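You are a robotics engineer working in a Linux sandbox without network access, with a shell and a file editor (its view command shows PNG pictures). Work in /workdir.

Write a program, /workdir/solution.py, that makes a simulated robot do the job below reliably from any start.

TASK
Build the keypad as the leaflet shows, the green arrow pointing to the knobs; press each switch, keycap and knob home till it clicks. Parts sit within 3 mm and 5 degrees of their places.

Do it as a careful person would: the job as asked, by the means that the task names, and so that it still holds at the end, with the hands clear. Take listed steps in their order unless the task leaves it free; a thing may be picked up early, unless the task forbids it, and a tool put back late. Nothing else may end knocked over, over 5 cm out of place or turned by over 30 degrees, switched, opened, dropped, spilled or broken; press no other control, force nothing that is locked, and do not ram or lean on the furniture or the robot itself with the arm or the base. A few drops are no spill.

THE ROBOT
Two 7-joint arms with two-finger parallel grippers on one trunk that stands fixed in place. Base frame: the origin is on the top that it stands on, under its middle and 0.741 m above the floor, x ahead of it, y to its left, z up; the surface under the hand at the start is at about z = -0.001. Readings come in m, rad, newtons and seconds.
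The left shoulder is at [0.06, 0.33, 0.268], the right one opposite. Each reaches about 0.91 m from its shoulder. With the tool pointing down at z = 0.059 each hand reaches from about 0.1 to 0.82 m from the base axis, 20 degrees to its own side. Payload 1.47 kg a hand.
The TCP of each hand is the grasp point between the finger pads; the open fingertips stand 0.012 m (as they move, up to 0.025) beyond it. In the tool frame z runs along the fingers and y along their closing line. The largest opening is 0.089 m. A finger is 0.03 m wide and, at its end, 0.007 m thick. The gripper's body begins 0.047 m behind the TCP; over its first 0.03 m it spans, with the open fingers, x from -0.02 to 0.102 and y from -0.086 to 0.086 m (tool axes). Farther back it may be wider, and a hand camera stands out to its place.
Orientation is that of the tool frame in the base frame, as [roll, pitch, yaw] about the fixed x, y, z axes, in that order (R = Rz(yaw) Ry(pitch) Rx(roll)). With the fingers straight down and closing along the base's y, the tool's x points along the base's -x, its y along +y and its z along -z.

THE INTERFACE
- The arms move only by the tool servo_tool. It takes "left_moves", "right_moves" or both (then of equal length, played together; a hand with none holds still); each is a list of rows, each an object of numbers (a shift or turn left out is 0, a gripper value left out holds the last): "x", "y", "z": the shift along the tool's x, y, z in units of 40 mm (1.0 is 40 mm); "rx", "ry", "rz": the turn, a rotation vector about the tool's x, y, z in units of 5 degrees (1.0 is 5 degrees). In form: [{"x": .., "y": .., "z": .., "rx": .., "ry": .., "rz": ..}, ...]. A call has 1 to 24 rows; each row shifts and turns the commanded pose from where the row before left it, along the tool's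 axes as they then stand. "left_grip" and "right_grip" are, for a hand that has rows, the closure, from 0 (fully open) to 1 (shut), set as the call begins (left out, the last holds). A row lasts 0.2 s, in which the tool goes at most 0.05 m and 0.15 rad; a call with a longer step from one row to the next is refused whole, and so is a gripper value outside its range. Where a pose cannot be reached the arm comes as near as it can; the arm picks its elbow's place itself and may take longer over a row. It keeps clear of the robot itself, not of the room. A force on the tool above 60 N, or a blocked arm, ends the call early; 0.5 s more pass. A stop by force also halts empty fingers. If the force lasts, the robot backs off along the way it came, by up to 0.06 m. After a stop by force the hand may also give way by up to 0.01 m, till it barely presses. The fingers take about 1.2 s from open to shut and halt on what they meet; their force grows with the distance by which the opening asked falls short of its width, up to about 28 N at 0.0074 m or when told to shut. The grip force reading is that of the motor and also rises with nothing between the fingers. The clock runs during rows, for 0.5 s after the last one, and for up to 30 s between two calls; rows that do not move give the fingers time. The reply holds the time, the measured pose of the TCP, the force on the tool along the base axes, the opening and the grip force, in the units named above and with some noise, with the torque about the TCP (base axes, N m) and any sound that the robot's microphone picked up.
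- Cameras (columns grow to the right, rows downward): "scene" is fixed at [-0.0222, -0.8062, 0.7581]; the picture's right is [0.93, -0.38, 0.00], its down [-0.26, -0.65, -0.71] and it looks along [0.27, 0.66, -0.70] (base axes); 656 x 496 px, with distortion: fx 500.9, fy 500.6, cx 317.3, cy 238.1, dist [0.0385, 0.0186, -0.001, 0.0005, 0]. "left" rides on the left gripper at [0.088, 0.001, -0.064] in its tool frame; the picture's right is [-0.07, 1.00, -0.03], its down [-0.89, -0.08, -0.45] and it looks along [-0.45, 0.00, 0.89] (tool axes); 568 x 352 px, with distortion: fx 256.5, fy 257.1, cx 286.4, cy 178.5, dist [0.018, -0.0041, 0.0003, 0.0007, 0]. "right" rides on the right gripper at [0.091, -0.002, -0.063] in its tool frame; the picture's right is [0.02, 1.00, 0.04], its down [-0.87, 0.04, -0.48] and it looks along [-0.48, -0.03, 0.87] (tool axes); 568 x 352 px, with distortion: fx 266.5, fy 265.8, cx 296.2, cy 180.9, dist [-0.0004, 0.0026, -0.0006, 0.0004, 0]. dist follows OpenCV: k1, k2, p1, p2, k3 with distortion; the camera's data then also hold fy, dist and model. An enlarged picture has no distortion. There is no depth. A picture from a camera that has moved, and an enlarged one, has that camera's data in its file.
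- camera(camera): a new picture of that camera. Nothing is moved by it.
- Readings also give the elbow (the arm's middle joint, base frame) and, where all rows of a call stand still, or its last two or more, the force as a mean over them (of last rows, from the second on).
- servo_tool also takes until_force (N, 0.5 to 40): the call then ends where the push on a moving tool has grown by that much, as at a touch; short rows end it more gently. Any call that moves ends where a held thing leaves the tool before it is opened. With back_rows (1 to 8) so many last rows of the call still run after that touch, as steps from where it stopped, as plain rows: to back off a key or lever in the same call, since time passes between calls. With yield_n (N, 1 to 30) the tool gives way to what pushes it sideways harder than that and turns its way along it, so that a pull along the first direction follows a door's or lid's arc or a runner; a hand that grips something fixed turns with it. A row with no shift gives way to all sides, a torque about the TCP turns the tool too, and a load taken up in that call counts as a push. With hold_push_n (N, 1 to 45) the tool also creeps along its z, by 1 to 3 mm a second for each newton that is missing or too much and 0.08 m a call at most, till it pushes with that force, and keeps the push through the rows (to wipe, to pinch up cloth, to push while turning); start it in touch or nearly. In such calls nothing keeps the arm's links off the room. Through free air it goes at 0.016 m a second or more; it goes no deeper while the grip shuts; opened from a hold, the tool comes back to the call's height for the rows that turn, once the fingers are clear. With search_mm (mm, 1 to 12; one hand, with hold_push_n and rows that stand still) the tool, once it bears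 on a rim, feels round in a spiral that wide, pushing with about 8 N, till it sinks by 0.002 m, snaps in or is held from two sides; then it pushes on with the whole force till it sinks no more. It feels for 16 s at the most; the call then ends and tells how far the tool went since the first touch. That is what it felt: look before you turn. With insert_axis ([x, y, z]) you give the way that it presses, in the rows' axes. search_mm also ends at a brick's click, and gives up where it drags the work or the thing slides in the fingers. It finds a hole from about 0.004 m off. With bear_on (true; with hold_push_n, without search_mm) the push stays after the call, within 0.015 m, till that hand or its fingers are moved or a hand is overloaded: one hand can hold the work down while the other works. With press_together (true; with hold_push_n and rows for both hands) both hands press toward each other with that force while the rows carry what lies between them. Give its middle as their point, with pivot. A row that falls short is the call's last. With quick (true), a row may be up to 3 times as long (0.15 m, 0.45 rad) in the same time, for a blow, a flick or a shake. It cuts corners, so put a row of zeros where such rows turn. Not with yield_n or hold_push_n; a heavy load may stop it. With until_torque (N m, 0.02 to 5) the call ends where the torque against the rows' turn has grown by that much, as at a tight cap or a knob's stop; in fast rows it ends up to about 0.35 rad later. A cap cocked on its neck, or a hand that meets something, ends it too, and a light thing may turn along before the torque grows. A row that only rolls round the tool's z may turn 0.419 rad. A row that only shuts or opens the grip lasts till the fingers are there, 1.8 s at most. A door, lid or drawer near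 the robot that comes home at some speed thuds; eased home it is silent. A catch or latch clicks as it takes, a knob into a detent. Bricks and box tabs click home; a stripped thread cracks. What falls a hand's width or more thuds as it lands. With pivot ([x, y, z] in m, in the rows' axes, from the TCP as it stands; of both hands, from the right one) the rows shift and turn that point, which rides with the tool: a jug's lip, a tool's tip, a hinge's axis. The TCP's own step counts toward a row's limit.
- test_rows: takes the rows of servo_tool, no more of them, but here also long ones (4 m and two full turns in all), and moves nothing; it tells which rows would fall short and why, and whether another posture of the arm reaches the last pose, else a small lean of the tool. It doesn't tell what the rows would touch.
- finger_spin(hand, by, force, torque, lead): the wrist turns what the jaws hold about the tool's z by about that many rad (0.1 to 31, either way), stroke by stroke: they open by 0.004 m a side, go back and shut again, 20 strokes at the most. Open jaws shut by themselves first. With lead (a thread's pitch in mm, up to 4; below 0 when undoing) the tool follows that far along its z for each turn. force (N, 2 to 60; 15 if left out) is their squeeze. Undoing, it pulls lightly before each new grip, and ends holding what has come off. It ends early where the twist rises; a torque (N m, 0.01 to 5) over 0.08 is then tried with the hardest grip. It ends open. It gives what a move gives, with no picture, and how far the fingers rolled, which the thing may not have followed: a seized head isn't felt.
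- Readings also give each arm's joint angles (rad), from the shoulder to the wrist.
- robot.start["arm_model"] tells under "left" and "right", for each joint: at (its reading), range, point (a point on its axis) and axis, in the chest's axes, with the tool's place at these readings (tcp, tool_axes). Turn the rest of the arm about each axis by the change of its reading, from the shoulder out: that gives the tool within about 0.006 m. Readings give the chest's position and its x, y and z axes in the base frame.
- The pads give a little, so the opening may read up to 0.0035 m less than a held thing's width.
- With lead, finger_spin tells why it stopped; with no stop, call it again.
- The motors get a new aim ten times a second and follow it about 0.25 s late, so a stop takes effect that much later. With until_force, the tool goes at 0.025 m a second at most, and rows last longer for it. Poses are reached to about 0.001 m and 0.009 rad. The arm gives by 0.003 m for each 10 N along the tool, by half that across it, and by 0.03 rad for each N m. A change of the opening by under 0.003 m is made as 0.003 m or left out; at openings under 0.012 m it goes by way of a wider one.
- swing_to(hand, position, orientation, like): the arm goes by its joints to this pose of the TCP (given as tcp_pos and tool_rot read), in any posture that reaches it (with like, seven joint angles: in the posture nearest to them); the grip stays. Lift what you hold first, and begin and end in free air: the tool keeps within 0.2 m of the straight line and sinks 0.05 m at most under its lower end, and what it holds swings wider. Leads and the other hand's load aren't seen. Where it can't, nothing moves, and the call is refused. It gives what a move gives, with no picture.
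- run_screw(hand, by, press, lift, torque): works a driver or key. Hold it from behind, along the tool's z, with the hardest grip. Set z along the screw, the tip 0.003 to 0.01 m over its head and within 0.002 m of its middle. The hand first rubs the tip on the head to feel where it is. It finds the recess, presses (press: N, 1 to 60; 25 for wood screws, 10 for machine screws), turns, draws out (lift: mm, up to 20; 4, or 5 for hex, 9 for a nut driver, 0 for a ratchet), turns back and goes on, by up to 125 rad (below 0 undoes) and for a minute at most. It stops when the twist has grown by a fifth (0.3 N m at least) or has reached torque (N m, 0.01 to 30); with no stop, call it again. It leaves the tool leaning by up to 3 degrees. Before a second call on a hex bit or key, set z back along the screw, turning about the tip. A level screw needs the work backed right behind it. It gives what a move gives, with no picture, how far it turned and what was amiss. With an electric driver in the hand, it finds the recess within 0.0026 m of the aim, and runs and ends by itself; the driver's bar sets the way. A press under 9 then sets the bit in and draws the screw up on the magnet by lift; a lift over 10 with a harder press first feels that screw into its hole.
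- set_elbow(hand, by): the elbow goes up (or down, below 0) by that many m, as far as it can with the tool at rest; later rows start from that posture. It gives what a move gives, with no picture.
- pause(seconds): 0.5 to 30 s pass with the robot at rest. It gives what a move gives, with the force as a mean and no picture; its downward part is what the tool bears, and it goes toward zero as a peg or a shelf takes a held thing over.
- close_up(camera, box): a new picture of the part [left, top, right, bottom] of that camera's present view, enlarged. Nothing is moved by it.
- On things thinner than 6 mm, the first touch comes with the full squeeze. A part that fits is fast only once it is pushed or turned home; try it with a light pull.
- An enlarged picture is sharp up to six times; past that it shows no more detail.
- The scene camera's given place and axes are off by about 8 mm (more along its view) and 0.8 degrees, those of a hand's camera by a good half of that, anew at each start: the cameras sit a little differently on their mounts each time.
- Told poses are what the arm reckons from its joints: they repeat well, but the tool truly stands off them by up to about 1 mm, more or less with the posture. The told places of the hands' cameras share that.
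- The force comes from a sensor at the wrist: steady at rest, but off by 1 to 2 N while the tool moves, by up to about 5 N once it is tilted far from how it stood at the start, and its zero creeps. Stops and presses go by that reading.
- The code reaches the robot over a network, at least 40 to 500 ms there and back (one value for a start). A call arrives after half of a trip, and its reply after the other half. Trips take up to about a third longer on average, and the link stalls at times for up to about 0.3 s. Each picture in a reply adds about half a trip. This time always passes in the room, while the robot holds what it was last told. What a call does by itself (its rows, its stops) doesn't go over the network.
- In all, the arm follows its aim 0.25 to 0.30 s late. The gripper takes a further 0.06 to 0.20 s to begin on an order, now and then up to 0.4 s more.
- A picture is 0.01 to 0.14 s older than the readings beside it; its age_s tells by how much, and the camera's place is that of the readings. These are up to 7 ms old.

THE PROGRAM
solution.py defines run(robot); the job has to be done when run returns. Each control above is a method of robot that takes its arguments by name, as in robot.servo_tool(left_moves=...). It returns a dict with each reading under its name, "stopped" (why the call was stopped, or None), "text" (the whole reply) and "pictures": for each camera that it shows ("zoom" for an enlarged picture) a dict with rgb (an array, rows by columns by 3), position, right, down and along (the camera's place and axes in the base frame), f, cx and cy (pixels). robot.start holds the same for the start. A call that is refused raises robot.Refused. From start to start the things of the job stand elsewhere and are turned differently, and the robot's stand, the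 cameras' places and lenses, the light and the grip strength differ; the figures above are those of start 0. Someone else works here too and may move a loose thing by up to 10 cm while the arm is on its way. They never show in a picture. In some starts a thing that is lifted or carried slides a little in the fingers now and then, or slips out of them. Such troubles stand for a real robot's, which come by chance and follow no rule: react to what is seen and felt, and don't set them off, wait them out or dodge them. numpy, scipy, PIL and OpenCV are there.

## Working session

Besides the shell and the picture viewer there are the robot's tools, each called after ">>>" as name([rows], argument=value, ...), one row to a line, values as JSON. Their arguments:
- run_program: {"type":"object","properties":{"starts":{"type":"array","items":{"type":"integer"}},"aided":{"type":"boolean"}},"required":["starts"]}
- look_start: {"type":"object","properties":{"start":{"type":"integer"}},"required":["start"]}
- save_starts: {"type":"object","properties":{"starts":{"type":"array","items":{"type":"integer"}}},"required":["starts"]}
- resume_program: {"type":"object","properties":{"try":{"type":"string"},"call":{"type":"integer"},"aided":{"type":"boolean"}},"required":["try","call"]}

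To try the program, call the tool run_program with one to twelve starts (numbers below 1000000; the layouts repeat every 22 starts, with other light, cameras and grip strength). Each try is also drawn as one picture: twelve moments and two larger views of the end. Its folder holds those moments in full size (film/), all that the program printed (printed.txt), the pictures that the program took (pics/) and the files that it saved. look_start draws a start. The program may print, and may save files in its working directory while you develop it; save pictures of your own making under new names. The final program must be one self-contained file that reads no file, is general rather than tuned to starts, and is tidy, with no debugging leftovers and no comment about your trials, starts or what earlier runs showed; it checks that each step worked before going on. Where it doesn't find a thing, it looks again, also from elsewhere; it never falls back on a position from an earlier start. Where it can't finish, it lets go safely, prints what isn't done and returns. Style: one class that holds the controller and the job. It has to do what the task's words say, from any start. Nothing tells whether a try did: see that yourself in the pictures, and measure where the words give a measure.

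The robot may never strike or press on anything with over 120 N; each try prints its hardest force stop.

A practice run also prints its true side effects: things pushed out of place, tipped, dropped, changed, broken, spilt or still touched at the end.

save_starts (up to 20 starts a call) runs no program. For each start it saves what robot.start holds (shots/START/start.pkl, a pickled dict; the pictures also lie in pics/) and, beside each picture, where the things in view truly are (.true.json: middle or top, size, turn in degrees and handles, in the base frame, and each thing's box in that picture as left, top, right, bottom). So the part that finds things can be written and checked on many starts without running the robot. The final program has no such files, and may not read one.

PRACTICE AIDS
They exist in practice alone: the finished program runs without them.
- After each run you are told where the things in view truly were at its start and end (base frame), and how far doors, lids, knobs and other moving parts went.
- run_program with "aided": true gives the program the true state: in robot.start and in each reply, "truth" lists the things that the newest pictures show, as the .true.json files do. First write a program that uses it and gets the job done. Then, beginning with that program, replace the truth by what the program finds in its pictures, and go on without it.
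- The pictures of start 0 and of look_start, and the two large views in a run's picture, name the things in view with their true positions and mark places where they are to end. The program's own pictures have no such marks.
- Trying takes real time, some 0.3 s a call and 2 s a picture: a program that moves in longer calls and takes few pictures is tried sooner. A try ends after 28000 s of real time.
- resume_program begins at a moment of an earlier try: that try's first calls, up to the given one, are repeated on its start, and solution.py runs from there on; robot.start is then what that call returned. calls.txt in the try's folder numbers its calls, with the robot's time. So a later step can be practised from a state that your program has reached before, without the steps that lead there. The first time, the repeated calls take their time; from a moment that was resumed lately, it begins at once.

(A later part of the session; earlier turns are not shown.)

```bash
cd /workdir && wc src/*.py dev/* && cat src/a_head.py src/c_shapes.py
```

```text
   129    637   5105 src/a_head.py
    64    403   3239 src/b_leaflet.py
   240   1610  12320 src/c_shapes.py
   151   1018   7654 src/d_find.py
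   196   1286   9565 src/e_arm.py
   266   1598  14382 src/f_ctrl.py
   440   2579  23398 src/g_job.py
    97    671   5145 dev/arm_old.py
     2     17    155 dev/b.sh
    63    223   4016 dev/ba0.py
    59    188   3201 dev/base.py
     4     38   1223 dev/cal009.pkl
    24     81   1871 dev/cap.py
    45    153   2508 dev/collect.py
    11     40    581 dev/ed.py
     4     10    146 dev/full.py
     3     45    272 dev/l.sh
     7    109   3988 dev/leaflets.pkl
     3     30    180 dev/lg.sh
    41    142   2436 dev/lib.py
    18     55    817 dev/mont.py
    43    150   3333 dev/phys.py
    70    320   4925 dev/spy.py
    26     75   1252 dev/stick.py
    10    106   1096 dev/sum.py
     3     48    343 dev/sum.sh
     6     18    458 dev/t1.py
    43    134   2911 dev/t_cal.py
    21     82   1424 dev/t_case.py
    20     58   1262 dev/t_hand.py
    11     47    914 dev/t_id.py
    21     72   1289 dev/t_lens.py
    25    134   1632 dev/t_plan.py
     9     50    557 dev/t_post.py
    21     79   1423 dev/t_seat.py
    30    162   2236 dev/t_shape.py
  2226  12468 127257 total
"""Builds the keypad: seven switches, then two rows of keycaps as the leaflet shows, then two knobs.

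Lengths are in metres in the base frame. The shapes of the parts are given at nominal size and are
multiplied by the scale that is measured on the case.
"""
import itertools
from collections import Counter
from types import SimpleNamespace as Item

import cv2
import numpy as np
from scipy.optimize import least_squares, linear_sum_assignment
from scipy.spatial import ConvexHull
from scipy.spatial.transform import Rotation

MM = 0.001
UP = np.array([0.0, 0.0, 1.0])
HANDS = ("left", "right")
SQUARE = np.array([(-1.0, -1.0), (1.0, -1.0), (1.0, 1.0), (-1.0, 1.0)])

# The case, in its own frame: origin in the middle of the plate, x toward the knobs.
# The sockets are listed in the order in which the leaflet caps them.
CASE_HALF = np.array([82, 50]) * MM
CASE_HEIGHT = 24 * MM
SOCKETS = np.array([(26 * k - 48.6, 22) for k in range(3)] + [(26 * k - 61.6, -24) for k in range(4)]) * MM
SHAFTS = np.array([(56, 22), (56, -24)]) * MM
SEATS = np.vstack([SOCKETS, SHAFTS])
COLOURS = ("red", "yellow", "green", "blue", "purple", "white", "black")
NEEDED = ("switch",) * len(SOCKETS) + COLOURS + ("knob",) * len(SHAFTS)


# ---------------------------------------------------------------- geometry and cameras

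def turn(axis, angle):
    return Rotation.from_euler(axis, angle).as_matrix()


def wrap(angle, period=2 * np.pi):
    return (angle + period / 2) % period - period / 2


def norm(vectors):
    return np.linalg.norm(vectors, axis=-1)


def unit(vectors):
    return vectors / np.maximum(norm(vectors), 1e-12)[..., None]


def lifted(points, z):
    """Points of a plane at the height z."""
    points = np.asarray(points, float)[..., :2]
    return np.concatenate([points, np.full(points.shape[:-1] + (1,), z)], -1)


def make_view(picture, camera):
    """A picture with its camera's data; pixel centres lie on whole numbers."""
    axes = Rotation.from_matrix([picture["right"], picture["down"], picture["along"]]).as_matrix()
    return Item(rgb=np.ascontiguousarray(picture["rgb"], np.float32), camera=camera, axes=axes, blinds=[],
                position=np.array(picture["position"], float),
                focal=np.array([picture["f"], picture.get("fy", picture["f"])], float),
                centre=np.array([picture["cx"], picture["cy"]], float) - 0.5,
                dist=np.array(picture.get("dist", np.zeros(5)), float))


def remounted(view, mount):
    """The view with its camera shifted by mount[:3] and turned by mount[3:], in its own axes."""
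    return Item(**{**vars(view), "position": view.position + mount[:3] @ view.axes,
                   "axes": Rotation.from_rotvec(mount[3:]).as_matrix().T @ view.axes})


def distort(view, flat):
    k1, k2, p1, p2 = view.dist[:4]
    x, y = flat[..., 0], flat[..., 1]
    r2 = np.minimum(x * x + y * y, 3.0)
    gain = 1 + k1 * r2 + k2 * r2 * r2
    return np.stack([x * gain + 2 * p1 * x * y + p2 * (r2 + 2 * x * x),
                     y * gain + p1 * (r2 + 2 * y * y) + 2 * p2 * x * y], -1)


def project(view, points):
    local = (np.asarray(points) - view.position) @ view.axes.T
    return view.centre + view.focal * distort(view, local[..., :2] / np.maximum(local[..., 2:], 1e-3))


def rays(view, pixels):
    seen = (np.asarray(pixels, float) - view.centre) / view.focal
    flat = seen
    for _ in range(6):
        flat = flat + seen - distort(view, flat)
    return unit(lifted(flat, 1.0) @ view.axes)


def on_level(view, pixels, z):
    """Where the rays through these pixels meet the level plane at z."""
    ray = rays(view, pixels)
    return view.position + ray * ((z - view.position[2]) / np.minimum(ray[..., 2:], -1e-3))


def in_picture(view, pixels, margin=0.0):
    size = np.array(view.rgb.shape[1::-1])
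    return ((pixels >= margin) & (pixels <= size - 1 - margin)).all(-1)


def sample(image, pixels):
    """Bilinear samples of an image at an (n, m, 2) array of pixels."""
    return cv2.remap(image, np.ascontiguousarray(pixels, np.float32), None, cv2.INTER_LINEAR,
                     borderMode=cv2.BORDER_REPLICATE)


def dark_quads(grey, levels, min_area, opening):
    """Four-sided dark patches, corners clockwise in the picture, each listed once."""
    found = []
    for level in levels:
        mask = cv2.morphologyEx((grey < level).astype(np.uint8), cv2.MORPH_OPEN,
                                np.ones((opening, opening), np.uint8))
        for contour in cv2.findContours(mask, cv2.RETR_LIST, cv2.CHAIN_APPROX_NONE)[0]:
            area = -cv2.contourArea(contour, True)
            if area < min_area:
                continue
            hull = cv2.convexHull(contour).astype(np.float32)
            if len(hull) < 4 or area < 0.85 * cv2.contourArea(hull):
                continue
            quad = cv2.approxPolyN(hull, 4).reshape(-1, 2)
            if len(quad) != 4 or area < 0.82 * cv2.contourArea(quad):
                continue
            if all(norm(quad[:, None] - known).min(1).max() > 1.5 for known in found):
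                found.append(quad)
    return found


# ---------------------------------------------------------------- shapes
# A shape is a set of convex solids and of closed lines that show on them, with its origin in the middle
# of its foot. A body is a shape with a place, axes and a scale.

def circle(count=24):
    angles = np.arange(count) * 2 * np.pi / count
    return np.stack([np.cos(angles), np.sin(angles)], -1)


def cross(length, width):
    arm = np.array([(width, -width), (length, -width), (length, width)])
    return np.vstack([arm @ turn("z", k * np.pi / 2)[:2, :2].T for k in range(4)])


def diagonal(figure):
    return figure @ turn("z", np.pi / 4)[:2, :2]


def hull_of(corners):
    return Item(corners=corners, planes=np.unique(ConvexHull(corners).equations.round(7), axis=0))


def solid(section, *levels):
    """The hull of a section that is scaled anew at each level: pairs of (size, height) in mm."""
    return hull_of(np.vstack([lifted(section * size, z) for size, z in levels]) * MM)


def block(*corners):
    """The hull of boxes, each given by two opposite corners in mm."""
    return hull_of(np.array([corner for ends in zip(corners[::2], corners[1::2])
                             for corner in itertools.product(*zip(*ends))]) * MM)


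def shape(solids, *lines):
    """Lines are pairs of (figure, height) in mm."""
    return Item(solids=solids, lines=[lifted(figure, z) * MM for figure, z in lines],
                corners=np.vstack([one.corners for one in solids] or [np.zeros(3)]))


SYMBOLS = {"red": [circle() * 3.23], "yellow": [diagonal(SQUARE * 3.11)], "black": [SQUARE * 3.09],
           "green": [np.array([(4.54, 0), (-3.21, 4.12), (-3.21, -4.12)])], "blue": [cross(4.35, 1.04)],
           "purple": [diagonal(cross(5.05, 0.99))], "white": [circle() * 4.04, circle() * 2.6]}
SHAPES = {
    **{colour: shape([solid(SQUARE, (9, 0), (9, 5.4), (7.3, 13.6))], *((figure, 13.8) for figure in figures))
       for colour, figures in SYMBOLS.items()},
    "switch": shape([solid(SQUARE, (5.7, 0), (6.9, 2.3), (6.9, 6.8)), solid(SQUARE, (7.83, 6.8), (7.83, 7.4)),
                     solid(SQUARE, (7.25, 7.4), (6.3, 13)), solid(SQUARE * (1.97, 0.6), (1, 13), (1, 16.8)),
                     solid(SQUARE * (0.6, 1.97), (1, 13), (1, 16.8))]),
    "knob": shape([solid(circle(), (11.1, 0), (11.1, 15.8), (10.1, 17.1))], (circle() * 10.1, 17.1)),
    "case": shape([solid(SQUARE * CASE_HALF / MM, (1, -CASE_HEIGHT / MM), (1, 0))], (SQUARE * CASE_HALF / MM, 0)),
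    "plate": shape([], (SQUARE * CASE_HALF / MM, 0)),
    "hole": shape([], (SQUARE * 7.0, 0)),
    "shaft": shape([solid(circle(12), (3, 2), (3, 11.5), (2, 12.5))]),
    "finger": shape([block((-15.3, -0.2, -9), (15.3, 7.5, 24.8)), block((-12, 2, -14), (12, 14, 16)),
                     block((-10, 2, -18), (10, 19, -4), (-12, 1, -47), (12, 45, -42))])}
# A spot on each part's top (distance from the middle along the diagonals and height, in mm) and its tint.
TINTS = {"red": (5, 13.8, (1, 0.33, 0.38)), "yellow": (5, 13.8, (1, 0.82, 0.22)), "green": (5, 13.8, (0.5, 1, 0.55)),
         "blue": (5, 13.8, (0.28, 0.52, 1)), "purple": (5.6, 13.8, (0.66, 0.4, 1)), "white": (5, 13.8, (1, 1, 1)),
         "black": (5, 13.8, (1, 1, 1)), "switch": (0.3, 16.8, (1, 0.48, 0.3)), "knob": (4, 17.1, (1, 0.78, 0.3))}


def body(kind, place, axes, scale):
    return Item(kind=kind, shape=SHAPES[kind], place=np.array(place, float), axes=axes, scale=scale)


def moved(thing, shift=0.0, spin=np.eye(3), about=None):
    """A copy of the body, turned about a point (its own place if none is given) and shifted."""
    about = thing.place if about is None else about
    return Item(**{**vars(thing), "place": about + spin @ (thing.place - about) + shift, "axes": spin @ thing.axes})


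def in_room(thing, points):
    return thing.place + thing.scale * np.asarray(points) @ thing.axes.T


def on_body(thing, points):
    return (points - thing.place) @ thing.axes / thing.scale


def yaw_of(thing):
    return np.arctan2(thing.axes[1, 0], thing.axes[0, 0])


def fingers(tcp, axes, gap):
    return [body("finger", tcp + side * gap / 2 * axes[:, 1], axes * (side, side, 1), 1.0) for side in (1, -1)]


def hidden(eye, points, things):
    """Which points lie in or behind one of these bodies."""
    covered = np.zeros(len(points), bool)
    for thing in things:
        start, ends = on_body(thing, eye), on_body(thing, points)
        for planes in (one.planes for one in thing.shape.solids):
            rate = (ends - start) @ planes[:, :3].T + 1e-12
            crossing = -(planes[:, :3] @ start + planes[:, 3] + 0.03 * MM) / rate
            enters = np.where(rate < 0, crossing, 0).max(1)
            covered |= enters < np.minimum(np.where(rate > 0, crossing, 1).min(1), 1)
    return covered


def edges_of(eye, things, spacing, blinds=()):
    """Points along the edges that show from the eye, with their directions and the index of their body."""
    segments, owners = [], []
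    for index, thing in enumerate(things):
        loops = [in_room(thing, line) for line in thing.shape.lines]
        screen = Rotation.align_vectors([UP], [thing.place - eye])[0].as_matrix()
        for corners in (in_room(thing, one.corners) for one in thing.shape.solids):
            seen = (corners - eye) @ screen.T
            flat = np.float32(seen[:, :2] / np.maximum(seen[:, 2:], 1e-3))
            loops.append(corners[cv2.convexHull(flat, returnPoints=False).ravel()])
        segments += [np.stack([loop, np.roll(loop, -1, 0) - loop], 1) for loop in loops]
        owners += [index] * sum(map(len, loops))
    starts, runs = np.vstack(segments).transpose(1, 0, 2)
    ends = np.cumsum(norm(runs))
    marks = np.arange(spacing / 2, ends[-1], spacing)
    which = np.searchsorted(ends, marks)
    along = unit(runs)[which]
    points = starts[which] + runs[which] + along * (marks - ends[which])[:, None]
    shown = ~hidden(eye, points, [*things, *blinds])
    return Item(points=points[shown], along=along[shown], owner=np.array(owners)[which][shown])


# ---------------------------------------------------------------- finding shapes in pictures

def tones(view):
    """The picture on a logarithmic scale, on which an edge is as strong in shadow as in light."""
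    return np.log(view.rgb.astype(np.float32) + 12)


def plan_of(view, middle, half, cell):
    """The view's tones laid on the level plane through a point: rows run along y, columns along x."""
    steps = np.arange(-round(half / cell), round(half / cell) + 1) * cell
    points = middle + lifted(np.stack(np.meshgrid(steps, steps), -1), 0)
    pixels = project(view, points)
    blur = 0.4 * cell * view.focal[0] / norm(middle - view.position)
    return sample(cv2.GaussianBlur(tones(view), (0, 0), max(blur, 0.5)), pixels), points, in_picture(view, pixels)


def edge_field(plan):
    """How clearly an edge runs through each cell, as a vector at twice the angle of its normal."""
    gx, gy = (cv2.Scharr(plan, -1, *order, scale=1 / 16) for order in ((1, 0), (0, 1)))
    field = np.dstack([(gx * gx - gy * gy).sum(2), 2 * (gx * gy).sum(2)])
    return field / ((gx * gx + gy * gy).sum(2)[..., None] + 0.1 ** 2)


def search(view, guesses, span, cell, count=1):
    """Slides each guess, a list of bodies, over the level about its place. Returns the best (score, bodies)."""
    middle = guesses[0][0].place
    eye = view.position
    stencils = []
    for things in guesses:
        edges = edges_of(eye, things, 1.5 * cell)
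        flat, ahead = ((eye + (points - eye) * (middle[2] - eye[2]) / (points[:, 2:] - eye[2]) - middle)[:, :2]
                       for points in (edges.points, edges.points + 0.1 * MM * edges.along))
        angle = 2 * np.arctan2(*(ahead - flat).T[::-1])
        stencils.append(((flat / cell).round().astype(int), -np.stack([np.cos(angle), np.sin(angle)], -1)))
    reach = max(abs(cells).max() for cells, _ in stencils)
    slide = round(span / cell)
    plan, _, shown = plan_of(view, middle, (slide + reach) * cell, cell)
    field = np.float32(edge_field(plan) * shown[..., None])
    scores = []
    for cells, directions in stencils:
        stencil = np.zeros((2 * reach + 1, 2 * reach + 1, 2), np.float32)
        np.add.at(stencil, (cells[:, 1] + reach, cells[:, 0] + reach), directions / len(cells))
        scores.append(cv2.matchTemplate(field, stencil, cv2.TM_CCORR))
    scores, found = np.array(scores), []
    for _ in range(count):
        k, row, column = np.unravel_index(scores.argmax(), scores.shape)
        shift = np.array([column - slide, row - slide, 0]) * cell
        found.append((scores.max(), [moved(thing, shift) for thing in guesses[k]]))
        scores[:, max(row - 8, 0):row + 9, max(column - 8, 0):column + 9] = -1
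    return found


def match_edges(view, things, window, spacing):
    """Finds each edge point's counterpart in the picture, no farther off than the window."""
    edges = edges_of(view.position, things, spacing, view.blinds)
    pixels = project(view, edges.points)
    inside = in_picture(view, pixels, 4)
    points, pixels = edges.points[inside], pixels[inside]
    along = unit(project(view, points + 0.1 * MM * edges.along[inside]) - pixels)
    across = along[:, ::-1] * (1, -1)
    density = view.focal[0] / norm(things[0].place - view.position)
    reach = max(window * density, 1.5)
    offsets = np.arange(-np.ceil(2 * reach) - 3, np.ceil(2 * reach) + 4) / 2
    gap = strength = np.zeros(0)
    if len(points):
        smooth = cv2.GaussianBlur(view.rgb, (0, 0), 0.7)
        lines = pixels[:, None] + offsets[:, None] * across[:, None]
        profile = np.mean([sample(smooth, lines + k * along[:, None]) for k in (-1.5, 0, 1.5)], axis=0)
        step = norm(profile[:, 4:] - profile[:, :-4])
        before, here, after = step[:, :-2], step[:, 1:-1], step[:, 2:]
        contrast = (here >= before) * (here > after) * here / (norm(profile[:, 3:-3]) + 30)
        merit = contrast / (contrast + 0.1) * (1 - 0.5 * (offsets[3:-3] / reach) ** 2)
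        best = np.arange(len(points)), merit.argmax(1)
        gap = offsets[3:-3][best[1]] + 0.25 * np.clip((after - before) / (2 * here - after - before + 1e-6), -1, 1)[best]
        strength = contrast[best] ** 2 / (contrast[best] ** 2 + 0.035 ** 2)
    return Item(view=view, points=points, owner=edges.owner[inside], across=across, density=density,
                found=pixels + gap[:, None] * across, gap=gap, strength=strength)


def misses(match, points, view=None):
    """By how many pixels these points miss the edges that were found for them."""
    return ((project(view or match.view, points) - match.found) * match.across).sum(-1)


def support(match):
    """For each edge point, how well the picture bears it out (0 to 1)."""
    return match.strength * (abs(match.gap) < max(0.3 * MM * match.density, 0.9))


LEVEL = np.eye(6)[[0, 1, 5]] * [[5 * MM], [5 * MM], [0.2]]


def refine(views, things, freedom=LEVEL, windows=(0.8, 0.5, 0.3), spacing=0.6 * MM):
    """Moves the bodies as one till their edges lie on those of the views. Returns them and the last matches.

    Each row of the freedom is a likely motion: a shift and a rotation vector.
    """
    for window in windows:
        matches = [match_edges(view, things, window * MM, spacing) for view in views]
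        about = things[0].place

        def errors(motion):
            return np.concatenate([misses(match, match.points + motion[:3] + np.cross(motion[3:], match.points - about))
                                   for match in matches])

        now = errors(np.zeros(6))
        slopes = np.stack([(errors(0.01 * motion) - now) / 0.01 for motion in freedom], -1)
        strength = np.concatenate([match.strength for match in matches])
        spread = np.concatenate([np.full(len(match.gap), max(0.3 * window * MM * match.density, 0.4)) for match in matches])
        amounts = np.zeros(len(freedom))
        for _ in range(8):
            weighted = slopes.T * strength / (spread ** 2 + (now + slopes @ amounts) ** 2) / 10
            amounts = np.linalg.solve(weighted @ slopes + np.eye(len(freedom)), -weighted @ now)
        motion = amounts @ freedom
        things = [moved(thing, motion[:3], Rotation.from_rotvec(motion[3:]).as_matrix(), about) for thing in things]
    return things, [match_edges(view, things, 0.5 * MM, spacing) for view in views]
```

```bash
cd /workdir && cat src/d_find.py src/e_arm.py
```

```text
# ---------------------------------------------------------------- finding the parts and the case

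# How high over the plate the foot of a part is once it has clicked home.
SEATED = {"hole": 0.0, "shaft": 0.0, "switch": -6.1 * MM, "knob": 1.6 * MM, **dict.fromkeys(COLOURS, 5 * MM)}
GLARE = 0.7


def symmetry(kind):
    """The smallest turn after which a part looks the same."""
    return {"green": 2 * np.pi, "knob": np.radians(15)}.get(kind, np.pi / 2)


def top_of(part):
    return in_room(part, UP * part.shape.corners[:, 2].max())


def middle_of(part):
    return (part.place + top_of(part)) / 2


def seated(case, seat, kind):
    return body(kind, in_room(case, lifted(SEATS[seat], SEATED[kind])), case.axes, case.scale)


def assembly(case, stacks):
    """The plate and what shows of each seat's stack of parts."""
    return [case] + [seated(case, seat, kind) for seat, stack in enumerate(stacks) for kind in stack[1:] or stack]


def colour_at(view, points):
    return np.median(sample(cv2.blur(view.rgb, (3, 3)), project(view, points)[None])[0], axis=0)


def likeness(view, part, leeway):
    """How well the picture bears out this part, by its outline, its mark and its colour: near 1 if it is there.

    The colour may be off by the leeway, as it is under glare.
    """
    match = match_edges(view, [part], 0.5 * MM, 0.6 * MM)
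    if len(match.points) < 40:
        return 0.0
    on_mark = norm(on_body(part, match.points)[:, :2]) < 5.5 * MM
    shares = [support(match)[group].mean() for group in (on_mark, ~on_mark) if group.sum() > 5]
    spot, height, tint = TINTS[part.kind]
    colour = colour_at(view, in_room(part, lifted(SQUARE * spot, height) * MM)) + 1
    return (min(shares) + np.mean(shares)) / 2 - max(norm(colour / colour.max() - tint) - leeway, 0)


def find_part(view, kind, place, scale, span, leeway=0.3):
    """The best match for an upright part of this kind near a place, with its likeness."""
    guesses = [[body(kind, place, turn("z", yaw), scale)] for yaw in np.arange(0, symmetry(kind) - 0.01, np.pi / 24)]
    (part,), _ = refine([view], search(view, guesses, span, 0.6 * MM)[0][1])
    part.likeness = likeness(view, part, leeway)
    return part


def find_held(view, part, axes):
    """The part between the fingers, with its likeness. It may have slid and turned on their pads."""
    freedom = np.vstack([np.hstack([axes.T * [[2 * MM], [0.5 * MM], [2 * MM]], np.zeros((3, 3))]),
                         np.hstack([np.zeros((3, 3)), axes.T * [[0.01], [0.05], [0.01]]])])
    corners = in_room(part, part.shape.corners)

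    def fitted(guess):
        (found,), _ = refine([view], guess, freedom, (1.2, 0.8, 0.5, 0.3))
        found.likeness = likeness(view, found, GLARE) - 15 * norm(in_room(found, part.shape.corners) - corners).mean()
        return found

    best = fitted([part])
    for pitch in np.radians([0, -10, 10, -20, 20, -32, 32]):
        if best.likeness > 0.72:
            break
        spin = Rotation.from_rotvec(pitch * axes[:, 1]).as_matrix()
        guesses = [[moved(part, -sunk * MM * UP, spin, middle_of(part))] for sunk in (0, 3, 6, -3)]
        best = max(best, fitted(search(view, guesses, 9 * MM, 0.5 * MM)[0][1]), key=lambda found: found.likeness)
    return best


def small_things(view, z):
    """Places on the level z where the view shows something small with edges all round, the clearest first."""
    plan, points, shown = plan_of(view, on_level(view, view.centre, z), 0.36, 1.5 * MM)
    gx, gy = (cv2.Scharr(plan, -1, *order, scale=1 / 16) for order in ((1, 0), (0, 1)))
    power = (gx * gx + gy * gy).sum(2) + 0.25 ** 2
    xx, xy, yy = (cv2.GaussianBlur(shown * product.sum(2) / power, (0, 0), 6) for product in (gx * gx, gx * gy, gy * gy))
    roundness = (xx + yy) / 2 - np.hypot((xx - yy) / 2, xy)
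    peaks = (roundness > 0.03) & (roundness == cv2.dilate(roundness, np.ones((15, 15), np.uint8)))
    return points[peaks][np.argsort(-roundness[peaks])]


def is_bare(view, places):
    """For each of these places on the table, whether the view shows no edge within a hand's room of it."""
    middle = places.mean(0)
    plan, points, shown = plan_of(view, middle, abs(places - middle).max() + 0.035, 1.5 * MM)
    covered = hidden(view.position, points.reshape(-1, 3), view.blinds).reshape(shown.shape)
    edges = (norm(edge_field(plan)) > 0.55) & (cv2.dilate(np.uint8(covered), np.ones((9, 9))) == 0)
    clutter = cv2.blur(np.float32(edges + 0.02 * (covered | ~shown)), (39, 39))
    return sample(clutter, (places - points[0, 0])[None, :, :2] / (1.5 * MM))[0] < 0.01


def case_likeness(match):
    """How well the picture bears out the plate's rim and, above all, the seats."""
    rim, seats = support(match)[match.owner == 0], support(match)[match.owner > 0]
    return 0.3 * rim.sum() / (len(rim) + 3) + 0.7 * seats.sum() / (len(seats) + 3)


def fit_case(view, case, stacks, span, rough):
    """The case near a guess, with its likeness. A rough fit allows for a camera that is not yet calibrated."""
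    guesses = [assembly(body("plate", case.place, turn("z", yaw) @ case.axes, scale), stacks)
               for yaw in np.radians([0, -1, 1, -2, 2])
               for scale in case.scale * (1.03 ** np.arange(-6, 7) if rough else np.ones(1))]
    found = search(view, guesses, span, MM)[0][1][0]
    place = view.position + (found.place - view.position) * case.scale / found.scale
    freedom = np.diag([5 * MM, 5 * MM, 5 * MM, 0.015, 0.015, 0.1] if rough else [5 * MM, 5 * MM, MM, 0.003, 0.003, 0.1])
    things, (match,) = refine([view], assembly(body("plate", place, found.axes, case.scale), stacks), freedom,
                              (1.5, 1.0, 0.6, 0.5), 1.2 * MM)
    return Item(**vars(things[0]), likeness=case_likeness(match), seen=len(set(match.owner)) - 1)


def find_case(view, z, scale, stacks, rough):
    """The best match for the case anywhere in the view."""
    middle = on_level(view, view.centre, z)
    guesses = [assembly(body("plate", middle, turn("z", yaw), scale), [["hole"]] * len(SOCKETS))
               for yaw in np.radians(np.arange(0, 360, 4))]
    return max((fit_case(view, moved(things[0], spin=turn("z", flip)), stacks, 6 * MM, rough)
                for _, things in search(view, guesses, 0.3, 3 * MM, count=2) for flip in (0, np.pi)),
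               key=lambda case: case.likeness * min(case.seen, 5))


def fit_mount(sightings, plate_height=None, scale=None):
    """How a hand's camera sits on its mount, from pairs of (the case as one view showed it, its edges there).

    Returns the mount, the case, and the largest shift that a single view needed to agree with the others.
    """
    first = sightings[0][0]

    def case_of(x):
        return body("plate", first.place + x[6:9], turn("z", yaw_of(first) + x[9]), first.scale + x[10])

    def errors(x):
        case, jitters = case_of(x), x[11:].reshape(-1, 6)
        terms = [match.strength / 0.3 * misses(match, in_room(case, on_body(seen, match.points)),
                                               remounted(match.view.told, x[:6] + jitter))
                 for (seen, match), jitter in zip(sightings, jitters)]
        height = 0.0 if plate_height is None else (case.place[2] - plate_height) / (0.1 * MM)
        size = (case.scale - 0.96) / 0.04 if scale is None else (case.scale - scale) / 0.0002
        return np.concatenate([*terms, *(jitters / np.repeat([0.15 * MM, 0.0005], 3)),
                               x[:6] / np.repeat([5 * MM, 0.01], 3), [height, size]])

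    x = least_squares(errors, np.zeros(11 + 6 * len(sightings)), x_scale=MM).x
    return x[:6], case_of(x), norm(x[11:].reshape(-1, 6)[:, :3]).max()


# ---------------------------------------------------------------- the arms
# A hand's pose is (x, y, z, yaw, tilt): the place of its fingertips, the direction in which its camera
# stands out, and how far the fingertips are swung to that side from pointing straight down.

SHOULDER = {"left": np.array([0.06, 0.33, 0.268]), "right": np.array([0.06, -0.33, 0.268])}
JOINT_SIGNS = {"left": np.array([-1, 1, -1, 1, -1, 1, -1]), "right": np.ones(7)}
UPPER_ARM = np.array([0.0525, 0.0, 0.293])
FOREARM = np.array([-0.0775, 0.0, 0.3425])
WRIST_OFFSET = 0.076
HAND_LENGTH = 0.247
FINGERTIP = 0.0245
FINGER_HALF = 0.015
FULL_OPENING = 0.0889
ARM_GIVE = np.array([0.15, 0.15, 0.3]) * MM  # for each newton
ELBOW_LIMIT, ROLL_LIMIT = 3.13, 3.0

# Balls that cover each link: x, y, z in its frame, and the radius.
LINK_BALLS = {
    "upper": [(0, 0, 0.13, 0.065), (0, 0, 0.21, 0.065), (0.05, 0, 0.293, 0.08)],
    "fore": [(-0.06, 0, 0.06, 0.075), (-0.078, 0, 0.13, 0.055), (-0.078, 0, 0.19, 0.05),
             (-0.078, 0, 0.25, 0.055)],
    "wrist": [(0, 0.03, 0, 0.055), (0, -0.03, 0, 0.055), (-0.076, 0, 0, 0.05), (-0.076, 0, 0.06, 0.042)],
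    "tool": [(0, 0, -0.13, 0.042), (0, 0.018, -0.085, 0.038), (0, -0.018, -0.085, 0.038),
             (0, 0.035, -0.055, 0.022), (0, -0.035, -0.055, 0.022), (0.06, 0, -0.09, 0.02),
             (0.093, 0, -0.072, 0.022), (0, 0, -0.015, 0.03), (0, 0, 0.01, 0.024)]}
RADII = np.array([ball[3] for balls in LINK_BALLS.values() for ball in balls])
FIRST_HAND_BALL = len(LINK_BALLS["upper"]) + len(LINK_BALLS["fore"])
# Upright cylinders of the trunk and of the arms' feet: x, y, radius, top.
TRUNK = [(0.0, 0.0, 0.052, 0.04), (0.0, 0.0, 0.018, 1.0), (0.0, 0.0, 0.035, 0.11), (0.04, 0.0, 0.028, 0.11)]
FOOT = {hand: (*SHOULDER[hand][:2], 0.055, 0.33) for hand in HANDS}


def other(hand):
    return HANDS[1 - HANDS.index(hand)]


def pose_at(place, z, yaw, tilt=0.0):
    return np.array([place[0], place[1], z, yaw, tilt])


def raised(pose, by):
    return pose + (0, 0, by, 0, 0)


def heading(yaw):
    return np.array([np.cos(yaw), np.sin(yaw), 0.0])


def tool_frames(poses):
    """TCPs and tool axes of an array of poses."""
    poses = np.atleast_2d(poses)
    axes = turn("z", poses[:, [3]]) @ np.diag([1.0, -1.0, -1.0]) @ turn("y", poses[:, [4]])
    return poses[:, :3] - FINGERTIP * axes[:, :, 2], axes


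def pose_of(tcp, axes):
    yaw = np.arctan2(axes[0, 1], -axes[1, 1])
    return np.array([*tcp + FINGERTIP * axes[:, 2], yaw, np.arctan2(axes[:, 2] @ heading(yaw), -axes[2, 2])])


def held_by(part, tcp, axes):
    """The part in the frame of the tool."""
    return moved(part, -tcp, axes.T, tcp)


def poses_for(held, places, yaws):
    """The poses that stand a held part upright at these places and yaws."""
    tilt = np.arctan2(held.axes[0, 2], -held.axes[2, 2])
    (tcp,), (axes,) = tool_frames(pose_at((0, 0), 0, 0, tilt))
    carried = moved(held, tcp, axes, np.zeros(3))
    yaws = np.reshape(yaws, (-1, 1)) - yaw_of(carried)
    return np.hstack([places - turn("z", yaws) @ carried.place, yaws, np.full_like(yaws, tilt)])


def finger_room(poses, opening, things):
    """How far the open fingers keep from these bodies at each pose."""
    outline = np.array([(x * half, side * (opening / 2 + y), FINGERTIP - back) for side in (1, -1)
                        for x in np.linspace(-1, 1, 9)
                        for half, y, back in np.array([(15, 0, 0), (15, 7.5, 0), (12, 14, 9), (10, 19, 28)]) * MM])
    tcps, axes = tool_frames(poses)
    points = tcps[:, None] + outline @ axes.transpose(0, 2, 1)
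    room = np.full(len(tcps), np.inf)
    for thing in things:
        for planes in (one.planes for one in thing.shape.solids):
            room = np.minimum(room, (on_body(thing, points) @ planes[:, :3].T + planes[:, 3]).max(2).min(1))
    return room


def steps_along(path, length, angle):
    """Poses along a path, without its first, no farther apart than this length and angle."""
    steps = []
    for a, b in zip(path, path[1:]):
        swing = norm(b[3:] - a[3:])
        count = np.ceil(max((norm(b[:3] - a[:3]) + FINGERTIP * abs(b[4] - a[4])) / length, swing / angle, 1))
        steps.append(np.linspace(a, b, int(count) + 1)[1:])
    return np.vstack(steps)


def rows_through(frame, frames):
    """The rows that take the tool from one frame through the others."""
    rows = []
    for (tcp, axes), (next_tcp, next_axes) in zip([frame] + frames, frames):
        shift = (next_tcp - tcp) @ axes / 0.04
        spin = Rotation.from_matrix(axes.T @ next_axes).as_rotvec(degrees=True) / 5
        rows.append(dict(zip(("x", "y", "z", "rx", "ry", "rz"), np.r_[shift, spin].round(6).tolist())))
    return rows


def arm_balls(hand, joints):
    """Centres of the balls that cover the arm, for an (n, 7) array of joint angles."""
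    angles = np.atleast_2d(joints) * JOINT_SIGNS[hand]
    axes = list(itertools.accumulate((turn(a, angles[:, [k]]) for k, a in enumerate("zyzyzyz")), np.matmul))
    elbow = SHOULDER[hand] + axes[2] @ UPPER_ARM
    wrist = elbow + axes[3] @ FOREARM
    tcp = wrist + axes[5] @ (-WRIST_OFFSET, 0.0, HAND_LENGTH)
    frames = [(SHOULDER[hand][None], axes[2]), (elbow, axes[3]), (wrist, axes[5]), (tcp, axes[6] * (-1, -1, 1))]
    return np.concatenate([origin[:, None] + np.array(balls)[:, :3] @ link.transpose(0, 2, 1)
                           for (origin, link), balls in zip(frames, LINK_BALLS.values())], axis=1)


def likely_joints(hand, poses):
    """The most upright posture for each pose, and how awkward it is (infinite where there is none)."""
    def angle_about(axis, a, b):
        return np.arctan2((np.cross(a, b) * axis).sum(-1), (a * b).sum(-1))

    upper, fore = norm(UPPER_ARM), norm(FOREARM)
    upper_kink, fore_kink = np.arcsin(UPPER_ARM[0] / upper), np.arcsin(-FOREARM[0] / fore)
    tcp, axes = tool_frames(poses)
    x, y, z = axes.transpose(2, 0, 1)[:, :, None]
    root = tcp[:, None] - HAND_LENGTH * z - SHOULDER[hand]
    swivel = np.array([0, 0.2, -0.2, 0.5, -0.5, 0.9, -0.9, 1.3, -1.3, 1.7, -1.7])
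    q7 = wrap(np.arctan2(-(root * y)[..., :2].sum(-1), (root * x)[..., :2].sum(-1)) + swivel)
    outward = np.cos(q7)[..., None] * x - np.sin(q7)[..., None] * y
    reach = root - WRIST_OFFSET * outward
    along, across = (reach * z).sum(-1), (reach * outward).sum(-1)
    cos_bend = (norm(reach) ** 2 - upper ** 2 - fore ** 2) / (2 * upper * fore)
    bend = np.arccos(np.clip(cos_bend, -1, 1))
    slant = np.arctan2(upper * np.sin(bend), fore + upper * np.cos(bend)) + fore_kink
    cos_wrist = norm(reach) * np.cos(slant) / np.hypot(along, across)
    q4 = bend + upper_kink + fore_kink
    q6 = np.arctan2(across, along) - np.arccos(np.clip(cos_wrist, -1, 1))
    forearm = np.sin(q6)[..., None] * outward + np.cos(q6)[..., None] * z
    hinge = unit(np.cross(reach, forearm))
    q5 = angle_about(forearm, hinge, np.cross(outward, z))
    arm = np.cos(q4)[..., None] * forearm - np.sin(q4)[..., None] * np.cross(hinge, forearm)
    side = np.where((np.cross(UP, arm) * hinge).sum(-1) < 0, -1, 1)
    q2 = side * np.arccos(np.clip(arm[..., 2], -1, 1))
    q1 = np.arctan2(side * arm[..., 1], side * arm[..., 0])
    q3 = angle_about(arm, np.stack([-np.sin(q1), np.cos(q1), 0 * q1], -1), hinge)
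    possible = (cos_bend < 0.99) & (abs(cos_wrist) < 1) & (q4 < ELBOW_LIMIT) & (abs(q7) < ROLL_LIMIT)
    awkward = np.where(possible, 2 * abs(hinge[..., 2]) + 0.5 * abs(swivel), np.inf)
    best = np.arange(len(tcp)), awkward.argmin(1)
    return np.stack([q1, q2, q3, q4, q5, q6, q7], -1)[best] * JOINT_SIGNS[hand], awkward[best]


def cylinder_gap(points, x, y, radius, top):
    side, above = norm(points[..., :2] - (x, y)) - radius, points[..., 2] - top
    return np.where(above > 0, np.hypot(np.maximum(side, 0), above), side)


def body_gap(hand, balls):
    """How far each posture keeps from the trunk and the arms' feet."""
    gaps = [(cylinder_gap(balls, *cylinder) - RADII).min(1) for cylinder in TRUNK + [FOOT[other(hand)]]]
    gaps.append((cylinder_gap(balls, *FOOT[hand]) - RADII)[:, FIRST_HAND_BALL:].min(1))
    return np.min(gaps, axis=0)


def arms_gap(balls, other_balls):
    """How far each posture of one arm keeps from all the given postures of the other."""
    return np.min([(norm(balls[:, :, None] - one) - RADII - RADII[:, None]).min((1, 2))
                   for one in other_balls], axis=0)


def leaflet_gap(leaflet, points):
    """A lower bound of the distance to the leaflet and its stand."""
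    x, y, z = np.moveaxis((points - leaflet.origin) @ leaflet.axes, -1, 0)
    front = z * np.cos(LEAFLET_LEAN) - y * np.sin(LEAFLET_LEAN)
    profile = np.max([front, z - LEAFLET_SIZE[2], y - LEAFLET_SIZE[1]], axis=0)
    side = abs(x) - LEAFLET_SIZE[0] / 2
    return np.where((side > 0) & (profile > 0), np.hypot(side, profile), np.maximum(side, profile))


def likely_walls(leaflet, free_balls):
    """Planes (normals, offsets) beyond which a wall may stand: behind the leaflet and at the table's ends.

    The leaflet may stand askew, so each wall is taken at three angles. None cuts where the arms are.
    """
    normals, offsets = [], []
    for (angle, distance), skew in itertools.product([(0, 0.7), (90, 0.25), (180, 0.7)], (-10, 0, 10)):
        normal = leaflet.axes @ heading(np.radians(angle + skew))
        normals.append(normal)
        offsets.append(max(leaflet.origin @ normal + distance, (free_balls @ normal + RADII).max() + 0.01,
                           *(SHOULDER[hand] @ normal + 0.18 for hand in HANDS)))
    return np.array(normals), np.array(offsets)
```

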